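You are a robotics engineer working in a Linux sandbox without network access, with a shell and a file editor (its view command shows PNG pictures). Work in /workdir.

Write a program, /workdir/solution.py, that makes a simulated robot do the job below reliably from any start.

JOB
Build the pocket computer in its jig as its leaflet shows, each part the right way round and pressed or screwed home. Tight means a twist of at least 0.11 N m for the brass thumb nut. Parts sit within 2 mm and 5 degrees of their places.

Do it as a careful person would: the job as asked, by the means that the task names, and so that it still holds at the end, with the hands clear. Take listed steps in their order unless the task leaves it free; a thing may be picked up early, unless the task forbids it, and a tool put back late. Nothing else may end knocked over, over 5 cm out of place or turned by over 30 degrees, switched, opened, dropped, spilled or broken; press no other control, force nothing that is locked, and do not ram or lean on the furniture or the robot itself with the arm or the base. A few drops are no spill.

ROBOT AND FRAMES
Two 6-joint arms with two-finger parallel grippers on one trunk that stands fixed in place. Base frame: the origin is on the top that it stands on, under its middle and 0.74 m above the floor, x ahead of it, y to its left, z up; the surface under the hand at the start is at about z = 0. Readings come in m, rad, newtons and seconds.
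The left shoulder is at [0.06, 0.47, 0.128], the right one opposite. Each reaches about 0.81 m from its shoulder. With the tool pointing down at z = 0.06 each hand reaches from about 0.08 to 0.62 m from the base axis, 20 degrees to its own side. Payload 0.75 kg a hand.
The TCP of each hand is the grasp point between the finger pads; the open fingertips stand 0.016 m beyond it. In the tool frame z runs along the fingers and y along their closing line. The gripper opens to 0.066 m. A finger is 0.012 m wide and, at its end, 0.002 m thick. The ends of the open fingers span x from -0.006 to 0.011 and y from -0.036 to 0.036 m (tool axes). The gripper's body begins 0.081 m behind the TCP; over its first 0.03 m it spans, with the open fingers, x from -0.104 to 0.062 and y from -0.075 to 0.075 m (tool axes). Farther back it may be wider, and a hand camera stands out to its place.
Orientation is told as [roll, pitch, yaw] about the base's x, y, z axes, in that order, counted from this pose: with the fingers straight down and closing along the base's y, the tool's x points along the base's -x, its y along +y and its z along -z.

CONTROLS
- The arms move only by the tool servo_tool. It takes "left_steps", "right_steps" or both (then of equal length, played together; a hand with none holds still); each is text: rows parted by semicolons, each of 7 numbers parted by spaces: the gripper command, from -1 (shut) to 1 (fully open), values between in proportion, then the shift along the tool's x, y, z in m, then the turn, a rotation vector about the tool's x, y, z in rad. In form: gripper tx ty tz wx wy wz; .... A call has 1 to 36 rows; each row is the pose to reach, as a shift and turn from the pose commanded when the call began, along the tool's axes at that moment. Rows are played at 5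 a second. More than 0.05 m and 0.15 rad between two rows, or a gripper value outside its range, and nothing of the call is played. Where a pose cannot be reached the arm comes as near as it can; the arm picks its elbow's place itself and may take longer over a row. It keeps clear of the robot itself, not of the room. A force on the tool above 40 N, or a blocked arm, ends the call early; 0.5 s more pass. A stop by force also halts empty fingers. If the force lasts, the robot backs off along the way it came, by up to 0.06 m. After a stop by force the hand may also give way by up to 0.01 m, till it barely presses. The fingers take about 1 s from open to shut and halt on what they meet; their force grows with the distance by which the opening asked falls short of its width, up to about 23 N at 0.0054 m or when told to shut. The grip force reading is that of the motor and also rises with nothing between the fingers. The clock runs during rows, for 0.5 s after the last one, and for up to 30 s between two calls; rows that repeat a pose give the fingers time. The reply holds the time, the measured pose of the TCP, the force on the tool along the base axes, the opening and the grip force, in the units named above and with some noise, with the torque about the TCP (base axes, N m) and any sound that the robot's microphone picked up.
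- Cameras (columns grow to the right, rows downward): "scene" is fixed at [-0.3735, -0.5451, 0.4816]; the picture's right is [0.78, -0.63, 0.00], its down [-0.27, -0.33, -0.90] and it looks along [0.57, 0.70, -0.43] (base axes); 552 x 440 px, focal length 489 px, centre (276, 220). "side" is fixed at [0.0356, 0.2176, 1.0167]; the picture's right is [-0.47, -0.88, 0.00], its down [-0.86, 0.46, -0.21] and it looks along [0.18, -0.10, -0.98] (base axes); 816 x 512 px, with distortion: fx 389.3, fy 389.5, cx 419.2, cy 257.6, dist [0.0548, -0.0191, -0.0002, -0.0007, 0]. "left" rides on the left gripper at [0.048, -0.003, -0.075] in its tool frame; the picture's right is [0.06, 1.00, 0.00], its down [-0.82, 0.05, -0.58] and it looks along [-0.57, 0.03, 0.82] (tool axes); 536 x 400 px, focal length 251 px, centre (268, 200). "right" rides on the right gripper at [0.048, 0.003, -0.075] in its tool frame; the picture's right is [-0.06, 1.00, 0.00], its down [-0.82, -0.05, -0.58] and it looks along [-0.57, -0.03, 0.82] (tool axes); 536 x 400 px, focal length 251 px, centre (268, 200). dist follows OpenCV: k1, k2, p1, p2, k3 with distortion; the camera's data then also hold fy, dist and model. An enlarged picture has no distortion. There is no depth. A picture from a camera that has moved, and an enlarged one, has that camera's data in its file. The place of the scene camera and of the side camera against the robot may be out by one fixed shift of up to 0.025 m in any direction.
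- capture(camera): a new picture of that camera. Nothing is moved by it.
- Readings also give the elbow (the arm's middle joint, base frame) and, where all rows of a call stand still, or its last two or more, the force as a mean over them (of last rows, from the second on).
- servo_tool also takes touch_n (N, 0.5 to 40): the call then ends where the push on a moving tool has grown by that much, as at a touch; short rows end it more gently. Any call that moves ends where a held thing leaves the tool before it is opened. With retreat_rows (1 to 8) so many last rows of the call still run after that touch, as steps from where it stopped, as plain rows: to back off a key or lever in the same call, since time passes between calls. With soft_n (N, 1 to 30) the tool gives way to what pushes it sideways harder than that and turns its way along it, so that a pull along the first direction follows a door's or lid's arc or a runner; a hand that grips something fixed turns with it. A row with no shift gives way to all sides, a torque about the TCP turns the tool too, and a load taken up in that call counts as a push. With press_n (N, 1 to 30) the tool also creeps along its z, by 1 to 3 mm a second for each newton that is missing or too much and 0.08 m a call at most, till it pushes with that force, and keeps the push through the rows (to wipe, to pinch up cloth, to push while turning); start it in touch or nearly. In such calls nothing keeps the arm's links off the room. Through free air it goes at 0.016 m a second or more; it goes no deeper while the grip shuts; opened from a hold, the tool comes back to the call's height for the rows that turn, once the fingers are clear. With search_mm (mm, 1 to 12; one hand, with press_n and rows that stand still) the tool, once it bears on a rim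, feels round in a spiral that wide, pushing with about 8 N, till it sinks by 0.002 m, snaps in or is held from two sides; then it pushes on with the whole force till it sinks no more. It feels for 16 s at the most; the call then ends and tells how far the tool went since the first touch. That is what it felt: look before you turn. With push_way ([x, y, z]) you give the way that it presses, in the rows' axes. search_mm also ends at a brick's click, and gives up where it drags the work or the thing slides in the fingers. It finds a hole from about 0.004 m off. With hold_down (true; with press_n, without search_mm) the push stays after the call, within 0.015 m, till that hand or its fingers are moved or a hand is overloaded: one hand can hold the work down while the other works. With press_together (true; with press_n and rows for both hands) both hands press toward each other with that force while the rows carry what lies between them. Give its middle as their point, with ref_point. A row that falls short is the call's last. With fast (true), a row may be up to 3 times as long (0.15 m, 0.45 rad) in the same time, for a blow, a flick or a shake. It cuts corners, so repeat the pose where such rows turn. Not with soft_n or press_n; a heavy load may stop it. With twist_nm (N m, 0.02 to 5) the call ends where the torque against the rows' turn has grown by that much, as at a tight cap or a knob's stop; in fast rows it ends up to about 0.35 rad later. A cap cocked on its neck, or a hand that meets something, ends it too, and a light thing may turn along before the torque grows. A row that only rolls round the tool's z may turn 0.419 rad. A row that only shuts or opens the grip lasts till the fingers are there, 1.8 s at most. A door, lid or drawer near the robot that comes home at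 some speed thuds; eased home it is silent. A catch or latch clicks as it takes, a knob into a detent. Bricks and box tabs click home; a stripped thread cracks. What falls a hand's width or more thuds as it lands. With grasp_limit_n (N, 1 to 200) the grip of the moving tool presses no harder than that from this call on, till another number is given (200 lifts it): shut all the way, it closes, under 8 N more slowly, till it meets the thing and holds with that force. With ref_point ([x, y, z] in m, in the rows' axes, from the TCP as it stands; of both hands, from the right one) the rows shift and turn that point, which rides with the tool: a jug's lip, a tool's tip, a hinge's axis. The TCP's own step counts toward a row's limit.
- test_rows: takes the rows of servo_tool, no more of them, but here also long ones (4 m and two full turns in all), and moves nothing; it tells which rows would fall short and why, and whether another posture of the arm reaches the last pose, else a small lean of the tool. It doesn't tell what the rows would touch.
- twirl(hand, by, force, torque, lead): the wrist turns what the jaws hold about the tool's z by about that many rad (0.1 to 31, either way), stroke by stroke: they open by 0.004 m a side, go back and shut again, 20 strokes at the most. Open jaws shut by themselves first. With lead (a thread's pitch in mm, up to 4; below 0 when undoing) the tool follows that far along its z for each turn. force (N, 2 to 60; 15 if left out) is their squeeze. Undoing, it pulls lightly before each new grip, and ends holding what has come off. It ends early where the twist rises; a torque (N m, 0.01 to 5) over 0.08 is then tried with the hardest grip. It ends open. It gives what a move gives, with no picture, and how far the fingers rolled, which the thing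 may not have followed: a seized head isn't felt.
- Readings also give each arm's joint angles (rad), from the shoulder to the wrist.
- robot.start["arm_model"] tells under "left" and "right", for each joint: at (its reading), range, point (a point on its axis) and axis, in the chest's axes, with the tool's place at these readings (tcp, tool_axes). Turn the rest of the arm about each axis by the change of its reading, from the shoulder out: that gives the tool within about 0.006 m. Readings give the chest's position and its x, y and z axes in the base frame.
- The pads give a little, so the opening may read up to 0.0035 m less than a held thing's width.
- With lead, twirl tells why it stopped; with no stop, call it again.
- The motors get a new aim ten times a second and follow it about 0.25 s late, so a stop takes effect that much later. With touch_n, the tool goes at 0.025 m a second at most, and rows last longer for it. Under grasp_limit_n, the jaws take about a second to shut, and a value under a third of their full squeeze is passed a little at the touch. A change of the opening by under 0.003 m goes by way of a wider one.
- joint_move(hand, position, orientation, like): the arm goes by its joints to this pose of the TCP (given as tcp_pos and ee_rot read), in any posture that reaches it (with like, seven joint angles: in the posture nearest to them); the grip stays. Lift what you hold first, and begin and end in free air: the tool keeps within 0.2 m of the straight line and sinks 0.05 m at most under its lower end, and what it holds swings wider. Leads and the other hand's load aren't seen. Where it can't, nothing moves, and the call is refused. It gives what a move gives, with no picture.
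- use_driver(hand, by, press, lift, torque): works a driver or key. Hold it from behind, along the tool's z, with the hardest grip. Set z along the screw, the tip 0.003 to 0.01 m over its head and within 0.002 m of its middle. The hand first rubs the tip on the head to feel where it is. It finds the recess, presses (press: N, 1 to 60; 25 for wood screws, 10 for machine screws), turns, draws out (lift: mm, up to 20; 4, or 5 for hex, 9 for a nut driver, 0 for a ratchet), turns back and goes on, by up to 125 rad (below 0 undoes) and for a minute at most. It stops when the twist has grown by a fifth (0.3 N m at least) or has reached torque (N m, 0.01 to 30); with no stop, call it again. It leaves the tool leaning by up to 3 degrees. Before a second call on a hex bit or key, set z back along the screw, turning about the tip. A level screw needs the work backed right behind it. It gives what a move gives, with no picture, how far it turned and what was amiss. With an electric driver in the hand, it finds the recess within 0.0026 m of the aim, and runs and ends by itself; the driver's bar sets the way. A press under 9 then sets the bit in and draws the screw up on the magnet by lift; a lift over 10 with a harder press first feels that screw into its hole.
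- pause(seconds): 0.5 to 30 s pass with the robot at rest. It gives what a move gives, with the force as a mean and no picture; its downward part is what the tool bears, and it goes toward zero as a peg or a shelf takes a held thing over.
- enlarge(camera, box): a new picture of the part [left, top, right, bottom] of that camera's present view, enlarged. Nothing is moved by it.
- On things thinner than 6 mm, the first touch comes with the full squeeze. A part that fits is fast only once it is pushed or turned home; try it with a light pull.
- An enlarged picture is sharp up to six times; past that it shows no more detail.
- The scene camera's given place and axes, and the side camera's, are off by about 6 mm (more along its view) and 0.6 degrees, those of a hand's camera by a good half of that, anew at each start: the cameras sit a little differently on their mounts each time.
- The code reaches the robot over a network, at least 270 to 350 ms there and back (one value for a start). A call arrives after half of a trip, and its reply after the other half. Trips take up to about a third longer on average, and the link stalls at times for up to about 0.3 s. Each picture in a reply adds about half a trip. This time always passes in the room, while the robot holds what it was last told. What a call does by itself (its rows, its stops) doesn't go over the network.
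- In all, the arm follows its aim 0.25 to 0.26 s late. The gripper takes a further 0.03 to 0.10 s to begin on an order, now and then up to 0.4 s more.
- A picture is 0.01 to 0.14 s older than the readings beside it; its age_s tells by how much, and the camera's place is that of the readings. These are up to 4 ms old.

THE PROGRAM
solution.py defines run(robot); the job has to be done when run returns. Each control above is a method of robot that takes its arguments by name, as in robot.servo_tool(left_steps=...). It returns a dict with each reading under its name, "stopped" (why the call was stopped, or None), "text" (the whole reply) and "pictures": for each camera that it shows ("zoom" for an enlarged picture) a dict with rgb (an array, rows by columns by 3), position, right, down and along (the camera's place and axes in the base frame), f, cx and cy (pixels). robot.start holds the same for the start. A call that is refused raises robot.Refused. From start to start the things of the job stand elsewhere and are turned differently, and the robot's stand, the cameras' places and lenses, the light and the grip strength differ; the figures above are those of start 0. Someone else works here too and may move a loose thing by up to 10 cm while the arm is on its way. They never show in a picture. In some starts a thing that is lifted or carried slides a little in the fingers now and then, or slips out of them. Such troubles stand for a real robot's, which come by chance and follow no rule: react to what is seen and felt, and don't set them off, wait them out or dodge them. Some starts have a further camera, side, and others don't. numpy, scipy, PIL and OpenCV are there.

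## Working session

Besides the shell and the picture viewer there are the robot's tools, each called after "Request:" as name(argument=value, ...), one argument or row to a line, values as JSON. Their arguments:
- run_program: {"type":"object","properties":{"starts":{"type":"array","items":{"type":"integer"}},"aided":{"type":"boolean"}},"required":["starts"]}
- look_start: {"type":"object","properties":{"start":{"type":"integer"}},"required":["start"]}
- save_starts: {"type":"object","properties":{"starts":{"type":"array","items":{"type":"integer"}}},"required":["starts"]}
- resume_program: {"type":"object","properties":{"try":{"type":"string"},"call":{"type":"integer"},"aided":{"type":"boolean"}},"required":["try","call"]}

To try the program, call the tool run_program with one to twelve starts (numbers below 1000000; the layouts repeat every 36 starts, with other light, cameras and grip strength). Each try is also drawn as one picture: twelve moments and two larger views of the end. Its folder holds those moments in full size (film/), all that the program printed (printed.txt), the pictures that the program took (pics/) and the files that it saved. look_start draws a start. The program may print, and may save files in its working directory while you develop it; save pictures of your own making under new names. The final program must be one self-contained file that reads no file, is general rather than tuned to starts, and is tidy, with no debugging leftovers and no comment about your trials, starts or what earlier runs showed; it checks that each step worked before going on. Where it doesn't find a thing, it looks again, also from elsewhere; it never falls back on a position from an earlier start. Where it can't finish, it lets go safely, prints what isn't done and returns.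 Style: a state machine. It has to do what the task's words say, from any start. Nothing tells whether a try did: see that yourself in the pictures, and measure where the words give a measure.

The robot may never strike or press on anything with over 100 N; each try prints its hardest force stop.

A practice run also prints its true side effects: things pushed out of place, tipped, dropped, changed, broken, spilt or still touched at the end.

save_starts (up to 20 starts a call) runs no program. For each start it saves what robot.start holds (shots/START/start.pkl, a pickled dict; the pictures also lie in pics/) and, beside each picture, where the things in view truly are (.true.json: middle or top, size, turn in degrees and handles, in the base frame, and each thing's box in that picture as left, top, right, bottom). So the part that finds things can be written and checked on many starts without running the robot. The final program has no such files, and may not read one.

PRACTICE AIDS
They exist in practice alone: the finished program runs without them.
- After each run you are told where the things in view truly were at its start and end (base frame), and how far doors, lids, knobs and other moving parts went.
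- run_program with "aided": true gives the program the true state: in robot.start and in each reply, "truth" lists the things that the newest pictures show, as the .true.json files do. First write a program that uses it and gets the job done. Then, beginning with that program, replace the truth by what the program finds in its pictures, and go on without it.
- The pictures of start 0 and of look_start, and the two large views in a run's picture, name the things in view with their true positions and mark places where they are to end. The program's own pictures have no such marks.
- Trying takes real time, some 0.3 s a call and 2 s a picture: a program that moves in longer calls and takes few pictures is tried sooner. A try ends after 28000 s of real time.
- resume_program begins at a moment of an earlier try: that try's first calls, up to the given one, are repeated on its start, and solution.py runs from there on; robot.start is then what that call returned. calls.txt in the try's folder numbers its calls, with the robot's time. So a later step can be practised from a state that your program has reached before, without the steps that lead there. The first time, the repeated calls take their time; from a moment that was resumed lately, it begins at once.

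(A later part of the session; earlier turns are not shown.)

```bash
cd /workdir/dev; cat geom.py solids.py vision.py models.py arm.py
```

```text
import contextlib
import math

import cv2
import numpy as np
from scipy.spatial.transform import Rotation

# ---------------------------------------------------------------------------- geometry

MM = 1e-3
DEG = math.pi / 180
UP = np.array([0.0, 0.0, 1.0])
TOOL_DOWN = np.diag([-1.0, 1.0, -1.0])
inv = np.linalg.inv
norm = np.linalg.norm


def turn(vector):
    return cv2.Rodrigues(np.asarray(vector, float))[0]


def turn_vector(rotation):
    return Rotation.from_matrix(rotation).as_rotvec()


def pose(rotation=None, position=(0, 0, 0)):
    result = np.eye(4)
    if rotation is not None:
        result[:3, :3] = rotation
    result[:3, 3] = position
    return result


def flat_pose(x, y, z=0.0, yaw=0.0):
    return pose(turn((0, 0, yaw)), (x, y, z))


def step_pose(step):
    """The pose for a shift and a rotation vector."""
    return pose(turn(step[3:]), step[:3])


def pose_step(transform):
    return np.r_[transform[:3, 3], turn_vector(transform[:3, :3])]


def offset(target, place):
    """The step from a target to a place, in mm and degrees."""
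    return pose_step(inv(target) @ place) / np.repeat([MM, DEG], 3)


def apply(transform, points):
    return np.asarray(points, float) @ transform[:3, :3].T + transform[:3, 3]


def yaw_of(transform):
    return math.atan2(transform[1, 0], transform[0, 0])


def wrap(angle):
    return (angle + math.pi) % (2 * math.pi) - math.pi


def adjoint(transform):
    """Carries a small step from the frame `transform` into the frame it is given in."""
    rotation, position = transform[:3, :3], transform[:3, 3]
    result = np.kron(np.eye(2), rotation)
    result[:3, 3:] = np.cross(position, rotation.T).T
    return result


def spread(shift_mm, turn_deg):
    """Covariance of a small step; each argument is one number or one for each axis."""
    return np.diag(np.r_[np.ones(3) * shift_mm * MM, np.ones(3) * turn_deg * DEG] ** 2)
from geom import *

# ---------------------------------------------------------------------------- solids

COLOURS = {
    "table": (180, 180, 180), "jig": (108, 107, 112), "black": (58, 56, 57), "glass": (30, 27, 27),
    "finger": (38, 37, 35), "green": (72, 100, 58), "pcb": (58, 122, 80), "blue": (48, 68, 128),
    "orange": (230, 115, 55), "red": (195, 50, 42), "purple": (115, 60, 160), "brass": (200, 150, 55),
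    "copper": (200, 115, 60), "metal": (175, 170, 165), "cream": (220, 208, 180), "grille": (76, 73, 75),
    "paper": (215, 208, 195), "bore": (95, 68, 25),
}


class Solid:
    """A convex prism or frustum, given in mm. Edges of a plain solid are not used for fitting."""

    def __init__(self, lower, upper, colour, plain=False):
        self.material, self.colour, self.plain = colour, np.array(COLOURS[colour], float), plain
        lower, upper = np.array(lower, float) * MM, np.array(upper, float) * MM
        self.corners = np.vstack([lower, upper])
        lower_next, upper_next = np.roll(lower, -1, 0), np.roll(upper, -1, 0)
        sides = np.cross(upper_next - lower, upper - lower_next)
        caps = [np.cross(ring, np.roll(ring, -1, 0)).sum(0) for ring in (lower, upper)]
        normals, anchors = np.vstack([sides, caps]), np.vstack([lower, lower[0], upper[0]])
        normals /= norm(normals, axis=1, keepdims=True)
        normals *= np.sign(((anchors - self.corners.mean(0)) * normals).sum(1))[:, None]
        self.normals, self.offsets = normals, (normals * anchors).sum(1)
        count = len(lower)
        sides = normals[:count]
        self.edges = np.stack([
            np.vstack([lower, upper, lower]), np.vstack([lower_next, upper_next, upper]), np.vstack([sides] * 3),
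            np.vstack([np.tile(normals[-2], (count, 1)), np.tile(normals[-1], (count, 1)), np.roll(sides, 1, 0)]),
        ], 1)

    def moved(self, place, plain):
        return Solid(*np.split(apply(place, self.corners) / MM, 2), self.material, self.plain or plain)


def prism(outline, z0, z1, colour, plain=False):
    return Solid([(x, y, z0) for x, y in outline], [(x, y, z1) for x, y in outline], colour, plain)


def box(x, y, length, width, z0, z1, colour, radius=0.0, plain=False):
    angles = np.arange(4) * 30 * DEG if radius else [0.0]
    outline = [(x + sx * (length / 2 - radius) + radius * math.cos(a + k * 90 * DEG),
                y + sy * (width / 2 - radius) + radius * math.sin(a + k * 90 * DEG))
               for k, (sx, sy) in enumerate([(1, 1), (-1, 1), (-1, -1), (1, -1)]) for a in angles]
    return prism(outline, z0, z1, colour, plain)


def circle(diameter):
    angles = np.arange(32) * math.pi / 16
    return np.c_[np.cos(angles), np.sin(angles)] * diameter / 2


def disc(x, y, diameter, z0, z1, colour, plain=False):
    return prism(circle(diameter) + (x, y), z0, z1, colour, plain)


def rod(x0, x1, z, diameter, colour):
    return Solid(*[[(x, a, z + b) for a, b in circle(diameter)] for x in (x0, x1)], colour)


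class Shape:
    """Solids that move together."""

    def __init__(self, solids):
        self.solids = solids
        shown = [(index, solid) for index, solid in enumerate(solids) if not solid.plain]
        self.edges = np.concatenate([solid.edges for _, solid in shown])
        self.edge_owner = np.concatenate([[index] * len(solid.edges) for index, solid in shown])
        corners = np.vstack([solid.corners for solid in solids])
        self.low, self.high = corners.min(0), corners.max(0)
        self.middle = (self.low + self.high) / 2
        self.corners = np.array([(x, y, z) for x in (self.low[0], self.high[0])
                                 for y in (self.low[1], self.high[1]) for z in (self.low[2], self.high[2])])

    def distance(self, points, enough=0.02):
        """About the least distance of points from the shape, up to `enough`."""
        points = points[(np.maximum(self.low - points, points - self.high) < enough).all(1)]
        if not len(points):
            return enough
        return min(enough, *((points @ solid.normals.T - solid.offsets).max(1).min() for solid in self.solids))


def rays_towards(corners, rays, among):
    """Those of the rays that may hit a body with these corners."""
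    if corners[:, 2].max() < 0.005:
        return among[:0]
    if corners[:, 2].min() < 0.005:
        return among
    flat = corners[:, :2] / corners[:, 2:]
    (x0, y0), (x1, y1), (x, y) = flat.min(0), flat.max(0), rays[among, :2].T
    return among[(x > x0) & (x < x1) & (y > y0) & (y < y1)]


def cast(bodies, rays):
    """First hit of rays (x, y, 1) from a camera on bodies [(shape, pose in the camera's frame)].

    Gives its depth, the index of the body, that of the solid, and the shaded colour."""
    depth, body_hit, solid_hit = np.full(len(rays), np.inf), np.full(len(rays), -1), np.full(len(rays), -1)
    colour = np.tile(np.array(COLOURS["table"], float), (len(rays), 1))
    for body, (shape, place) in enumerate(bodies):
        among = rays_towards(apply(place, shape.corners), rays, np.arange(len(rays)))
        origin, directions = inv(place)[:3, 3], rays @ place[:3, :3]
        for index, solid in enumerate(shape.solids if len(among) else ()):
            near = rays_towards(apply(place, solid.corners), rays, among)
            if not len(near):
                continue
            slope = directions[near] @ solid.normals.T + 1e-12
            reach = (solid.offsets - solid.normals @ origin) / slope
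            entries = np.where(slope < 0, reach, -np.inf)
            entry, face = entries.max(1), entries.argmax(1)
            hit = (entry < np.where(slope > 0, reach, np.inf).min(1)) & (entry > 0) & (entry < depth[near])
            near = near[hit]
            depth[near], body_hit[near], solid_hit[near] = entry[hit], body, index
            colour[near] = solid.colour * (0.62 + 0.38 * solid.normals[face[hit], 2:])
    return depth, body_hit, solid_hit, colour
from solids import *

# ---------------------------------------------------------------------------- pictures and model fitting

OPPONENT = np.array([[0.333, 0.333, 0.333], [0.8, -0.8, 0.0], [0.4, 0.4, -0.8]], np.float32)


def sample(image, points):
    """Interpolated image values at points [..., (column, row)]."""
    grid = points.reshape(len(points), -1, 2).astype(np.float32)
    values = cv2.remap(image, grid[..., 0], grid[..., 1], cv2.INTER_LINEAR, borderMode=cv2.BORDER_REPLICATE)
    return values.reshape(*points.shape[:-1], -1)


def table_colour(rgb):
    """The colour of the bench top, which is the commonest light grey in a picture."""
    pixels = cv2.resize(rgb, None, fx=0.25, fy=0.25, interpolation=cv2.INTER_AREA).reshape(-1, 3).astype(float)
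    grey = pixels[(np.ptp(pixels, axis=1) < 0.25 * pixels.max(1))
                  & (pixels.mean(1) > 0.7 * np.percentile(pixels.mean(1), 85))]
    return np.median(grey if len(grey) > 50 else pixels, 0)


class View:
    """A picture, balanced so that the bench top has a standard grey."""

    def __init__(self, picture, white):
        self.rgb = picture["rgb"].astype(np.float32) * (np.array(COLOURS["table"]) / white).astype(np.float32)
        self.image = self.rgb @ OPPONENT.T
        self.f, self.centre = picture["f"], np.array([picture["cx"], picture["cy"]]) - 0.5
        self.size = np.array(self.rgb.shape[1::-1])
        self.white, self.close_ups = white, []

    def project(self, points):
        return points[..., :2] / np.maximum(points[..., 2:], 0.005) * self.f + self.centre

    def rays(self, pixels):
        return np.c_[(pixels - self.centre) / self.f, np.ones(len(pixels))]

    def shows(self, pixels, margin=3):
        return ((pixels > margin) & (pixels < self.size - 1 - margin)).all(-1)


class Outline:
    """Points on those edges of a shape that a view should show, each with its expected contrast."""

    def __init__(self, view, shape, place, others, spacing=4.0, most=900):
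        self.view = view
        start, end, face_a, face_b = shape.edges.transpose(1, 0, 2)
        sight = inv(place)[:3, 3] - start
        front_a, front_b = (face_a * sight).sum(1) > 0, (face_b * sight).sum(1) > 0
        crease = (face_a * face_b).sum(1) < 0.8
        length = norm(view.project(apply(place, start)) - view.project(apply(place, end)), axis=1)
        length = np.minimum(length, 1500) * ((front_a != front_b) | (front_a & crease))
        total = np.r_[0, np.cumsum(length)]
        along = np.arange(spacing / 2, total[-1], spacing)
        edge = np.searchsorted(total, along, "right") - 1
        points = start[edge] + (end - start)[edge] * ((along - total[edge]) / length[edge])[:, None]
        seen = apply(place, points)
        keep = np.flatnonzero(view.shows(view.project(seen)) & (seen[:, 2] > 0.02))
        keep = keep[np.unique(np.linspace(0, len(keep) - 1, min(len(keep), 2 * most)).astype(int))]
        edge, points, seen = edge[keep], points[keep], seen[keep]
        pixels = view.project(seen)
        tangent = view.project(apply(place, points + 0.01 * (end - start)[edge])) - pixels
        normals = tangent[:, ::-1] * (1, -1) / (norm(tangent, axis=1, keepdims=True) + 1e-12)
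        rays = view.rays(np.vstack([pixels + k * normals for k in (-0.3, 0.3, -2.0, 2.0)]))
        depth, body, solid, colour = (a.reshape(4, len(points), *a.shape[1:])
                                      for a in cast([(shape, place)] + others, rays))
        own = (body[:2] == 0) & (solid[:2] == shape.edge_owner[edge])
        open_sight = own.any(0) & (own | (depth[:2] > seen[:, 2] - 1.2 * MM)).all(0)
        contrast = (colour[1] - colour[0]) @ OPPONENT.T
        strength = norm(contrast, axis=1)
        uncrowded = (norm(colour[2:] - colour[:2], axis=2) < 0.35 * strength + 6).all(0)
        keep = open_sight & uncrowded & (strength > 12)
        self.points, self.normals, self.edge = points[keep], normals[keep], edge[keep]
        self.contrast = contrast[keep] / strength[keep, None]
        self.strength = strength[keep]

    def jacobian(self, place):
        """Pixels that each point moves along its normal for a small step of the shape."""
        seen = apply(place, self.points)
        gradient = np.c_[self.normals, -(self.normals * seen[:, :2]).sum(1) / seen[:, 2]] * self.view.f / seen[:, 2:]
        gradient = gradient @ place[:3, :3]
        return np.c_[gradient, np.cross(self.points, gradient)]

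    def responses(self, place, reach):
        """How well the picture shows each edge at every half pixel up to `reach` pixels off, from 0 to 1."""
        offsets = np.arange(-2 * reach - 2, 2 * reach + 3) / 2
        pixels = self.view.project(apply(place, self.points))[:, None] + self.normals[:, None] * offsets[:, None]
        tangent = (self.normals[:, ::-1] * (1, -1))[:, None]
        profile = sum(sample(self.view.image, pixels + k * tangent) for k in (-1, 0, 1)) / 3
        change = profile[:, 4:] + profile[:, 3:-1] - profile[:, 1:-3] - profile[:, :-4]
        size = norm(change, axis=2)
        match = np.maximum((change * self.contrast[:, None]).sum(2), 0) ** 2 / (size + 1e-6)
        return match / (match + 8 + 0.25 * self.strength[:, None])

    def offsets(self, place, reach):
        """Offset to the likeliest edge for each point, in pixels, and the trust in it."""
        response = self.responses(place, reach + 1)
        left, middle, right = response[:, :-2], response[:, 1:-1], response[:, 2:]
        where = (np.arange(middle.shape[1]) - middle.shape[1] // 2) / 2
        peaks = middle * ((middle >= left) & (middle > right))
        best = np.arange(len(peaks)), (peaks * np.exp(-(where / reach) ** 2)).argmax(1)
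        bend = np.minimum(left[best] - 2 * middle[best] + right[best], -1e-6)
        fine = np.clip((left[best] - right[best]) / (4 * bend), -0.25, 0.25)
        return where[best[1]] + fine, np.clip(peaks[best] * 2.5 - 0.4, 0, 1)


class Fit:
    """A fitted pose, its covariance, the share of the edges that were found there, and their number."""

    def __init__(self, place, covariance, support, count):
        self.place, self.covariance, self.support, self.count = place, covariance, support, count
        self.score, self.facing = 0.0, 0.0


def search(view, shape, place, covariance, others):
    """The pose within the given uncertainty at which the most edges show."""
    random = np.random.default_rng(0)
    root = np.linalg.cholesky(covariance + 1e-14 * np.eye(6))
    best, width = np.zeros(6), 1.0
    for _ in range(4):
        current = place @ step_pose(root @ best)
        outline = Outline(view, shape, current, others, 3.0, 350)
        if len(outline.points) < 12:
            break
        jacobian = outline.jacobian(current) @ root
        scatter = np.sqrt((jacobian ** 2).sum(1).mean()) * width
        reach = int(min(3 * scatter + 3, 70))
        response = outline.responses(current, reach).astype(np.float32)
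        rows = np.arange(len(response))
        seeds, local = np.zeros((1, 6)), width
        for _ in range(4):
            blur = max(scatter * local / width * 0.25, 0.5)
            smooth = cv2.dilate(response, np.ones((1, 2 * int(blur) + 1), np.uint8))
< truncated lines 327-475 >
...nger_shape(opening):
    """Both fingers in the tool's frame."""
    solids = []
    for side in SIDES:
        def section(x0, x1, y0, y1, z):
            return [(x, side * (opening / MM / 2 + y), z) for x, y in ((x0, y0), (x1, y0), (x1, y1), (x0, y1))]
        middle = section(-11.1, 14.0, 2.6, 14.6, -12)
        solids += [Solid(section(-1.3, 8.7, -0.1, 1.65, 16), middle, "finger"),
                   Solid(middle, section(-28, 23, 7, 37, -60), "finger", plain=True),
                   Solid(section(0, 27, 5, 36, -36), section(-20, 30, 7, 40, -70), "finger", plain=True)]
    return Shape(solids)
from models import *
from vision import *

def note(*words): pass  # dev

# ---------------------------------------------------------------------------- arms

JOINTS = [0, 1, 3, 4, 5, 6]
ELBOW = 2               # its angle is small when the arm is stretched, and the hand is then unsteady
OPEN = 0.066
FINGERTIP = np.array([3.7, 0.0, 16.0]) * MM
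STIFFNESS = np.array([43, 265, 227, 10, 37, 10.4])      # of the joints, in N m per rad


class Setback(Exception):
    """A step did not go as planned."""


class Blocked(Setback):
    """An arm could not get where it was sent."""


def nearest_rotation(matrix):
    left, _, right = np.linalg.svd(matrix)
    return left @ right


def camera_pose(picture):
    return pose(nearest_rotation(np.c_[picture["right"], picture["down"], picture["along"]]), picture["position"])


def reported_pose(reply, hand):
    rotation = Rotation.from_euler("xyz", reply[hand + "_ee_rot"]).as_matrix()
    return pose(rotation @ TOOL_DOWN, reply[hand + "_tcp_pos"])


class Chain:
    """The kinematics of one arm, as its motors tell them."""

    def __init__(self, model, chest):
        self.rest, self.limits = np.array(model["at"])[JOINTS], np.array(model["range"])[JOINTS]
        self.points = np.array(model["point"])[JOINTS] + chest
        self.axes = np.array(model["axis"])[JOINTS]
        self.axes /= norm(self.axes, axis=1, keepdims=True)
        self.tool = pose(nearest_rotation(np.transpose(model["tool_axes"])), np.array(model["tcp"]) + chest)

    def forward(self, angles):
        """The tool's pose, and a point and the axis of each joint."""
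        rotation, shift, points, axes = np.eye(3), np.zeros(3), [], []
        for point, axis, change in zip(self.points, self.axes, angles - self.rest):
            points.append(rotation @ point + shift)
            axes.append(rotation @ axis)
            rotation = rotation @ turn(axis * change)
            shift = points[-1] - rotation @ point
        return pose(rotation, shift) @ self.tool, np.array(points), np.array(axes)

    def solve(self, target, seed=None):
        """The joint angles for a pose, with the elbow up; None if it is out of reach."""
        if seed is None:
            wrist = apply(target @ inv(self.tool), self.points[4]) - self.points[0]
            wrist_at_rest = self.points[4] - self.points[0]
            swing = wrap(math.atan2(wrist[1], wrist[0]) - math.atan2(wrist_at_rest[1], wrist_at_rest[0]))
            roll = wrap(yaw_of(target) - yaw_of(self.tool) - swing)
            seed = self.rest + np.r_[swing * np.sign(self.axes[0, 2]), 0, 0, 0, 0, roll * np.sign(self.axes[5, 2])]
        angles = np.array(seed, float)
        for _ in range(20):
            tool, points, axes = self.forward(angles)
            miss = np.r_[target[:3, 3] - tool[:3, 3], turn_vector(target[:3, :3] @ tool[:3, :3].T)]
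            if abs(miss).max() < 1e-6:
                return np.r_[angles[:5], wrap(angles[5])]
            jacobian = np.c_[np.cross(axes, tool[:3, 3] - points), axes].T
            change = np.linalg.solve(jacobian.T @ jacobian + 1e-7 * np.eye(6), jacobian.T @ miss)
            angles += change * min(1.0, 0.5 / abs(change).max())
        return None


class Arm:
    """One arm with its camera. Poses are true ones in the base frame; postures are joint readings."""

    def __init__(self, robot, hand):
        self.robot, self.hand, self.side = robot, hand, 1 if hand == "left" else -1
        start = robot.start
        self.chain = Chain(start["arm_model"][hand], np.round(start["chest position"], 3))
        self.given_mount = inv(reported_pose(start, hand)) @ camera_pose(start["pictures"][hand])
        self.errors = np.zeros(15)      # of the joints' zeros (6), the camera's mount (6) and the arm's foot (3)
        self.slack = np.array([[0, 0, 0, 0, 0, 0], [3.5, 11.5, 9, 2.5, 2, 5]]).T * 1e-3     # bias and friction
        self.slack_covariance = np.array([np.diag([0.3 * band, 0.2 * band]) ** 2 for band in self.slack[:, 1]])
        self.grip, self.command = 1.0, None
        self.clicked, self.catches = False, 0       # whether a catch was heard to shut; how many more shut than opened
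        self.clockwise = np.sign(self.chain.axes[5] @ self.chain.tool[:3, 2])
        self.read(start)

    # -- where things are

    def tool(self, posture=None):
        posture = self.posture if posture is None else posture
        return pose(None, self.errors[12:]) @ self.chain.forward(posture + self.errors[:6])[0]

    def tip(self):
        return apply(self.tool(), FINGERTIP)

    def mount(self):
        return step_pose(self.errors[6:12]) @ self.given_mount

    def solve(self, target):
        """The posture that puts the tool at a pose; None if there is no comfortable one."""
        posture = self.reach(target)
        if posture is None:
            return None
        low = np.maximum(self.chain.limits[:, 0] + 0.06, (-np.inf, -np.inf, 0.55, -1.2, 0.3, -np.inf))
        high = np.minimum(self.chain.limits[:, 1] - 0.06, (np.inf, np.inf, np.inf, 1.2, np.inf, np.inf))
        return posture if (posture > low).all() and (posture < high).all() else None

    def reach(self, target):
        """The posture that puts the tool at a pose, comfortable or not; None if there is none."""
        angles = self.chain.solve(pose(None, -self.errors[12:]) @ target)
        return None if angles is None else angles - self.errors[:6]

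    def read(self, reply):
        self.reply = reply  # dev
        self.listen(reply)
        self.opening, self.twist = reply[self.hand + "_grip_width"], reply[self.hand + "_moment"][2]
        self.locate(reported_pose(reply, self.hand), np.array(reply[self.hand + "_joint angles"])[JOINTS])

    def listen(self, reply):
        sounds = str(reply.get("heard"))
        self.clicked |= "snap" in sounds
        self.catches += sounds.count("snap") - sounds.count("pop")
        note("HEARD", sounds) if "heard" in reply else None  # dev

    def locate(self, reported, near):
        posture = self.chain.solve(reported, near)
        self.posture = near if posture is None else posture

    def look(self):
        reply = self.robot.capture(camera=self.hand)
        self.listen(reply)
        picture = reply["pictures"][self.hand]
        self.locate(camera_pose(picture) @ inv(self.given_mount), self.posture)
        view = View(picture, table_colour(picture["rgb"]))
        view.posture, view.place = self.posture, self.tool() @ self.mount()
        view.fingers = (finger_shape(self.opening), inv(self.mount()))
        return view

    def enlarge(self, view, points):
        """Adds to a picture a close-up of points that are given in the tool's frame."""
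        pixels = view.project(apply(inv(self.mount()), points))
        size = view.size * np.clip((np.ptp(pixels, axis=0) / view.size).max(), 1 / 6, 1)
        corner = np.clip((pixels.min(0) + pixels.max(0) - size) / 2, 0, view.size - size)
        reply = self.robot.enlarge(camera=self.hand, box=np.r_[corner, corner + size].astype(int).tolist())
        self.listen(reply)
        view.close_ups.append(View(reply["pictures"]["zoom"], view.white))

    # -- moving

    def bias(self, posture):
        """What the command must be ahead of the posture for the joints to rest there."""
        _, points, axes = self.chain.forward(posture)
        elbow, wrist = (points[[2, 4]] - points[1]) @ np.cross(axes[1], UP)
        return self.slack[:, 0] - np.array([0, 0.030 * (wrist + elbow), 0.032 * (wrist - elbow), 0, 0, 0])

    def order(self, control, **arguments):
        """Calls one of the robot's controls, which must run to its end."""
        try:
            reply = control(**arguments)
        except self.robot.Refused as refusal:
            self.command = None
            raise Blocked(f"a move of the {self.hand} arm was refused: {refusal}") from refusal
        self.read(reply)
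        if reply["stopped"] or "out of reach" in reply["text"]:
            self.command = None
            reason = reply["stopped"] or f"the {self.hand} arm fell short of a pose"
            raise (Setback if "left the tool" in reason else Blocked)(reason)

    def commanded(self):
        """The pose that the arm is told to hold; where that is unknown, it is given a new one in free air."""
        if self.command is None:
            if self.tip()[2] < 0.1:
                with contextlib.suppress(Blocked):
                    self.send([np.r_[UP @ self.tool()[:3, :3] * height, 0, 0, 0] for height in (0.008, 0.016, 0.016)])
            target = self.chain.forward(self.posture + self.bias(self.posture))[0]
            self.order(self.robot.joint_move, hand=self.hand, position=target[:3, 3].tolist(),
                       orientation=Rotation.from_matrix(target[:3, :3] @ TOOL_DOWN).as_euler("xyz").tolist(),
                       like=np.insert(self.posture, 2, 0).tolist())
            self.command = target
        return self.command

    def send(self, steps, **options):
        """Plays rows that are given from the present command on."""
        rows = ";".join(" ".join(f"{value:.6f}" for value in (self.grip, *step)) for step in steps)
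        self.order(self.robot.servo_tool, **{self.hand + "_steps": rows}, **options)
        if self.command is not None:
            self.command = self.command @ step_pose(steps[-1])

    def play(self, commands):
        """Plays commands that are given as joint angles, with rows in between where they lie far apart."""
        poses = [self.commanded()]
        for command in commands:
            way = pose_step(inv(poses[-1]) @ self.chain.forward(command)[0])
            count = 1 + int(max(norm(way[:3]) / 0.048, norm(way[3:]) / 0.145))
            poses += [poses[-1] @ step_pose(way * (k + 1) / count) for k in range(count)]
        for first in range(1, len(poses), 36):
            back = inv(self.command)
            self.send([pose_step(back @ each) for each in poses[first:first + 36]])

    def ask_opening(self, width):
        self.grip = float(np.clip(2 * width / OPEN - 1, -1, 1))

    def set_opening(self, width, **options):
        self.ask_opening(width)
        self.send(np.zeros((2, 6)), **options)

    def squeeze(self, force):
        self.set_opening(0, grasp_limit_n=force)

    def glide(self, waypoints, pace=1.0):
        """Moves through postures, leading each joint by its friction, and leaves the joints free of strain."""
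        self.commanded()
        corners = [self.posture] + list(waypoints)
        path = np.vstack([np.linspace(a, b, 8, endpoint=False) for a, b in zip(corners, corners[1:])] + corners[-1:])
        tools = [self.chain.forward(posture)[0] for posture in path]
        steps = np.array([pose_step(inv(a) @ b) for a, b in zip(tools, tools[1:])])
        effort = np.r_[0, np.cumsum(np.maximum(norm(steps[:, :3], axis=1) / 0.04, norm(steps[:, 3:], axis=1) / 0.13))]
        speeds = [1.0]
        while sum(speeds) * pace < effort[-1]:
            count = len(speeds) + 1
            speeds = [min(1.0, 0.4 * (k + 1), 0.2 * 2.0 ** min(count - 1 - k, 3)) for k in range(count)]
        marks = np.r_[0, np.cumsum(speeds)] / sum(speeds) * effort[-1]
        postures = np.array([np.interp(marks, effort, column) for column in path.T]).T
        commands, lean = [], np.zeros(6)
        for before, posture in zip(postures, postures[1:]):
            lean = np.where(abs(posture - before) > 1e-5, np.sign(posture - before), lean)
            commands.append(posture + self.bias(posture) + lean * self.slack[:, 1])
        self.play(commands + [commands[-1]] * 2 + [postures[-1] + self.bias(postures[-1])])
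        self.learn(postures[-1] - self.posture, lean, abs(postures[-1] - postures[0]))

    def push(self, posture, force):
        """Bears down with a force from a posture. Where the work gives way, the shoulder alone follows it."""
        tool, points, axes = self.chain.forward(posture + self.errors[:6])
        torque = -force * np.cross(axes, apply(tool, FINGERTIP) - points)[:, 2]
        lean = np.sign(posture - self.posture) * (abs(posture - self.posture) > 1e-3)
        lean[1] = np.sign(force)
        self.play([posture + self.bias(posture) + lean * self.slack[:, 1] + torque / STIFFNESS] * 3)

    def relax(self):
        self.push(self.posture, 0)

    def roll(self, angle, step=0.35, **options):
        """Turns the wrist alone, to an angle that counts clockwise from the middle of its range."""
        change = angle - self.clockwise * self.chain.solve(self.commanded(), self.posture)[5]
        count = 1 + int(abs(change) / step)
        self.send([(0, 0, 0, 0, 0, change * min(row / count, 1)) for row in range(1, count + 3)], **options)

    def learn(self, shortfall, lean, travel):
        """Updates each moved joint's bias and friction from how far it fell short."""
        for joint in np.flatnonzero(lean):
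            covariance, band = self.slack_covariance[joint], self.slack[joint, 1]
            covariance += np.diag([(0.04 + min(travel[joint], 0.25)) * band, 0.02 * band]) ** 2
            effect = np.array([1.0, lean[joint]])
            noise = (2.5e-3 + min(0.02 * travel[joint], 3e-3)) ** 2
            gain = covariance @ effect / (effect @ covariance @ effect + noise)
            self.slack[joint] += gain * np.clip(shortfall[joint], -0.01, 0.01)
            self.slack[joint, 1] = max(self.slack[joint, 1], 1e-3)
            covariance -= np.outer(gain, effect @ covariance)

    def trim(self, target, tilt=0.6 * DEG):
        """A posture that brings the fingertips to a pose, sparing waist and elbow if a slight tilt will do."""
        tool, points, axes = self.chain.forward(self.posture + self.errors[:6])
        tip = apply(tool, FINGERTIP)
        miss = np.r_[apply(target, FINGERTIP) - tip - self.errors[12:], turn_vector(target[:3, :3] @ tool[:3, :3].T)]
        jacobian = np.c_[np.cross(axes, tip - points), axes].T
        weight = np.array([1, 1, 1, 0.01, 0.01, 0.05])
        for free in ([1, 3, 4, 5], [0, 1, 3, 4, 5], [1, 2, 3, 4, 5], [0, 1, 2, 3, 4, 5]):
            change = np.zeros(6)
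            change[free] = np.linalg.lstsq(jacobian[:, free] * weight[:, None], miss * weight, rcond=None)[0]
            if norm((miss - jacobian @ change)[3:5]) < tilt:
                break
        return self.posture + change * (abs(change) * norm(jacobian[:3], axis=0) + 0.06 * abs(change) > 0.08 * MM)
```

```bash
cd /workdir/dev; sed -n 130,175p vision.py; cat models.py
```

```text
        rows = np.arange(len(response))
        seeds, local = np.zeros((1, 6)), width
        for _ in range(4):
            blur = max(scatter * local / width * 0.25, 0.5)
            smooth = cv2.dilate(response, np.ones((1, 2 * int(blur) + 1), np.uint8))
            smooth = cv2.GaussianBlur(smooth, (6 * int(blur + 1) * 2 + 1, 1), 2 * blur)
            trials = seeds[random.integers(len(seeds), size=1200)] + random.normal(size=(1200, 6)) * local
            trials[:len(seeds)] = seeds
            columns = np.clip(np.rint(2 * (trials @ jacobian.T + reach)).astype(int), 0, 4 * reach)
            scores = smooth[rows, columns].mean(1) - 0.002 * ((trials + best) ** 2).sum(1)
            seeds, local = trials[np.argsort(-scores)[:20]], local * 0.45
        best, width = best + seeds[0], width * 0.55
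        if scatter < 4:
            break
    return place @ step_pose(root @ best)


def refine(views, shape, start, prior, covariance, others):
    """Least-squares fit of a shape's edges in views taken from one place, held by a prior pose."""
    place, prior_weight = start, inv(covariance)
    normal, support, count = prior_weight, 0.0, 0
    for reach, tolerance in ((4, 2.0), (3, 1.0), (2, 0.6)):
        outlines = [o for o in (Outline(view, shape, place, others) for view in views) if len(o.points) > 3]
        if not outlines:
            break
        scales = [math.sqrt(o.view.f / views[0].f) for o in outlines]
        found = [o.offsets(place, math.ceil(reach * scale)) for o, scale in zip(outlines, scales)]
        offset = np.concatenate([f[0] / scale for f, scale in zip(found, scales)])
        trust = np.concatenate([f[1] for f in found])
        jacobian = np.vstack([o.jacobian(place) / scale for o, scale in zip(outlines, scales)])
        away, step = pose_step(inv(prior) @ place), np.zeros(6)
        for _ in range(8):
            miss = offset - jacobian @ step
            weight = trust / (1 + (miss / tolerance) ** 2) ** 2
            normal = jacobian.T @ (jacobian * weight[:, None]) + prior_weight
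            step = np.linalg.solve(normal, jacobian.T @ (weight * offset) - prior_weight @ away)
        place = place @ step_pose(step)
        support, count = float(np.mean((trust > 0.2) & (abs(miss) < 0.9))), len(miss)
    return Fit(place, inv(normal), support, count)


def fit(views, shape, prior, covariance, others=()):
    others = list(others)
    return refine(views, shape, search(views[0], shape, prior, covariance, others), prior, covariance, others)
from solids import *

# ---------------------------------------------------------------------------- the kit
# Shapes are in mm with z = 0 at their foot. Seen as on the leaflet, x points right and y away.

SIDES = (-1, 1)
QUADRANTS = ((1, 1), (-1, 1), (-1, -1), (1, -1))
STUDS = (-62, 48)


def jig_shape():
    solids = [box(0, 0, 176, 154, 0, 5, "jig", 5)]
    for a in SIDES:
        solids += [box(99 * a, 0, 22, 24, 0, 3.8, "jig"), disc(100 * a, 0, 8.6, 3.8, 6.4, "metal", plain=True)]
    for a, b in QUADRANTS:
        solids += [box(78.6 * a, 59.6 * b, 6, 22, 5, 7.9, "jig"), box(67.6 * a, 67.6 * b, 16, 6, 5, 7.9, "jig")]
    return Shape(solids)


def rack_shape():
    """The cell rack, in the jig's frame."""
    solids = [box(0, 130, 150, 34, 0, 4, "jig", 3), box(0, 130, 196, 24, 0, 3.8, "jig")]
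    solids += [box(x * a, 130 + 10 * b, 4, 2, 4, 8, "jig") for x in (22, 58) for a, b in QUADRANTS]
    return Shape(solids + [disc(87 * a, 130, 8.6, 3.8, 6.4, "metal") for a in SIDES])


def shell_shape():
    """The back shell as it lies in the jig."""
    solids = [box(0, 0, 150, 128, 5, 8.9, "green", 2.5), box(0, -33, 116, 25, 8.9, 10.9, "black")]
    solids += [box(x, -33, 11.2, 14.4, 10.9, 11, "red") for x in (-8.5, 47.5)]
    for a in SIDES:
        solids += [disc(50 * a, 48, 8, 8.9, 12.9, "green"), disc(50 * a, 12, 8, 8.9, 12.9, "green"),
                   disc(50 * a, 48, 3.6, 12.9, 20, "jig", plain=True)]
    for a, b in QUADRANTS:
        solids += [box(x * a, -33 + 11.15 * b, 5.8, 2.8, 10.9, 20.3, "black") for x in (10, 46)]
    for x in (-56, 0, 56):
        solids += [box(x, -33, 5, 13, 10.9, 23, "black", plain=True), box(x, -33, 1.9, 12.3, 23, 26.1, "metal")]
    for x in STUDS:
        solids += [disc(x, 0, 6, 8.9, 25, "green", plain=True), disc(x, 0, 5.1, 25, 39, "metal"),
                   Solid([(x + a, b, 39) for a, b in circle(5.1)], [(x + a, b, 41) for a, b in circle(3.1)], "metal")]
    return Shape(solids)


def board_shape():
    solids = [box(0, 0, 112, 50, 0, 2, "blue", 2), box(0, -22.5, 24, 5, 2, 9.1, "cream"),
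              box(-53, -3, 4.1, 24.1, 2, 2.1, "orange")]
    for x, length in ((-28, 13.7), (0, 15.6), (28, 13.7)):
        solids += [box(x, 20.7, length, 9, 8.8, 9.1, "metal"), box(x, 20.7, length, 9, 2, 8.8, "grille", plain=True)]
    for a in SIDES:
        solids += [box(-28, -3 + 8.33 * a, 40.7, 2.05, 2, 4.7, "cream"), disc(50 * a, 18, 7.4, 2, 2.05, "brass"),
                   box(-28 + 19.33 * a, -3, 2.05, 14.6, 2, 4.7, "cream")]
    outer, inner = circle(21.2)[::2] + (30, -3), circle(17)[::2] + (30, -3)
    return Shape(solids + [prism([outer[k - 1], outer[k], inner[k], inner[k - 1]], 2, 5.5, "black") for k in range(16)])


def processor_shape():
    return Shape([box(0, 0, 44, 30, 3, 4.8, "pcb", 1.5), box(0, 0, 36, 14, 0, 3, "black", plain=True),
                  box(0, 0, 24, 24, 4.8, 7, "pcb", plain=True), box(0, 0, 23.3, 23.3, 7, 7.8, "metal"),
                  box(-20, 0, 4.2, 24.1, 4.8, 4.9, "orange")])


def sink_shape():
    return Shape([box(0, 0, 28, 28, 0, 4, "copper")]
                 + [box(6.25 * a, 6.25 * b, 3, 3, 4, 10, "copper") for a in range(-2, 3) for b in range(-2, 3)])


def speaker_shape():
    return Shape([disc(0, 0, 28, 5, 12, "grille"), disc(0, 0, 16, 0, 5, "black")])


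def cell_shape():
    return Shape([rod(-24.5, 15.2, 9, 18, "purple"), rod(15.2, 24, 9, 18, "red")])


def frame_shape():
    solids = [box(0, 0, 140.4, 16, 17.5, 23, "black"), box(68, 0, 12, 12.2, 23, 23.1, "orange")]
    for a in SIDES:
        solids += [box(0, 61.6 * a, 150, 4.8, 0, 23, "black"), box(72.6 * a, 0, 4.8, 118.4, 0, 23, "black")]
    return Shape(solids + [disc(x, 0, 5.9, 23, 23.05, "glass") for x in STUDS])


def nut_shape():
    return Shape([disc(0, 0, 15, 0, 11, "brass"), disc(0, 0, 5.55, 11, 11.05, "bore")])


def screen_shape():
    return Shape([box(0, 0, 149.5, 55.4, 4, 11, "green", 2.5), box(0, 0, 138, 44, 0, 4, "black", plain=True),
                  box(0, 2, 123.3, 41.8, 11, 11.8, "glass"), box(57.2, -23.6, 10.5, 3.4, 11, 11.1, "orange")])


def keyboard_shape():
    solids = [box(0, 0, 149.5, 55.4, 4, 10.9, "green", 2.5), box(0, 0, 138, 44, 0, 4, "black", plain=True)]
    for row in range(4):
        for column in range(12):
            if (row, column) != (0, 6):
                extra = 11 * ((row, column) == (0, 5))
                x, y = (column - 5.5) * 11 + extra / 2, (row - 1.5) * 11.5
                rings = [[(x + a * (size + extra) / 2, y + b * size / 2, z) for a, b in QUADRANTS]
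                         for size, z in ((9, 10.9), (8.07, 13))]
                solids.append(Solid(*rings, "orange" if (row, column) == (3, 0) else "cream"))
    return Shape(solids)


def leaflet_shape():
    """The leaning leaflet; its foot runs along x."""
    return Shape([Solid(*[[(210 * a, y + 2 * b + 2, z) for a, b in QUADRANTS] for y, z in ((0, 0), (153, 265))],
                        "paper")])


def finger_shape(opening):
    """Both fingers in the tool's frame."""
    solids = []
    for side in SIDES:
        def section(x0, x1, y0, y1, z):
            return [(x, side * (opening / MM / 2 + y), z) for x, y in ((x0, y0), (x1, y0), (x1, y1), (x0, y1))]
        middle = section(-11.1, 14.0, 2.6, 14.6, -12)
        solids += [Solid(section(-1.3, 8.7, -0.1, 1.65, 16), middle, "finger"),
                   Solid(middle, section(-28, 23, 7, 37, -60), "finger", plain=True),
                   Solid(section(0, 27, 5, 36, -36), section(-20, 30, 7, 40, -70), "finger", plain=True)]
    return Shape(solids)
```

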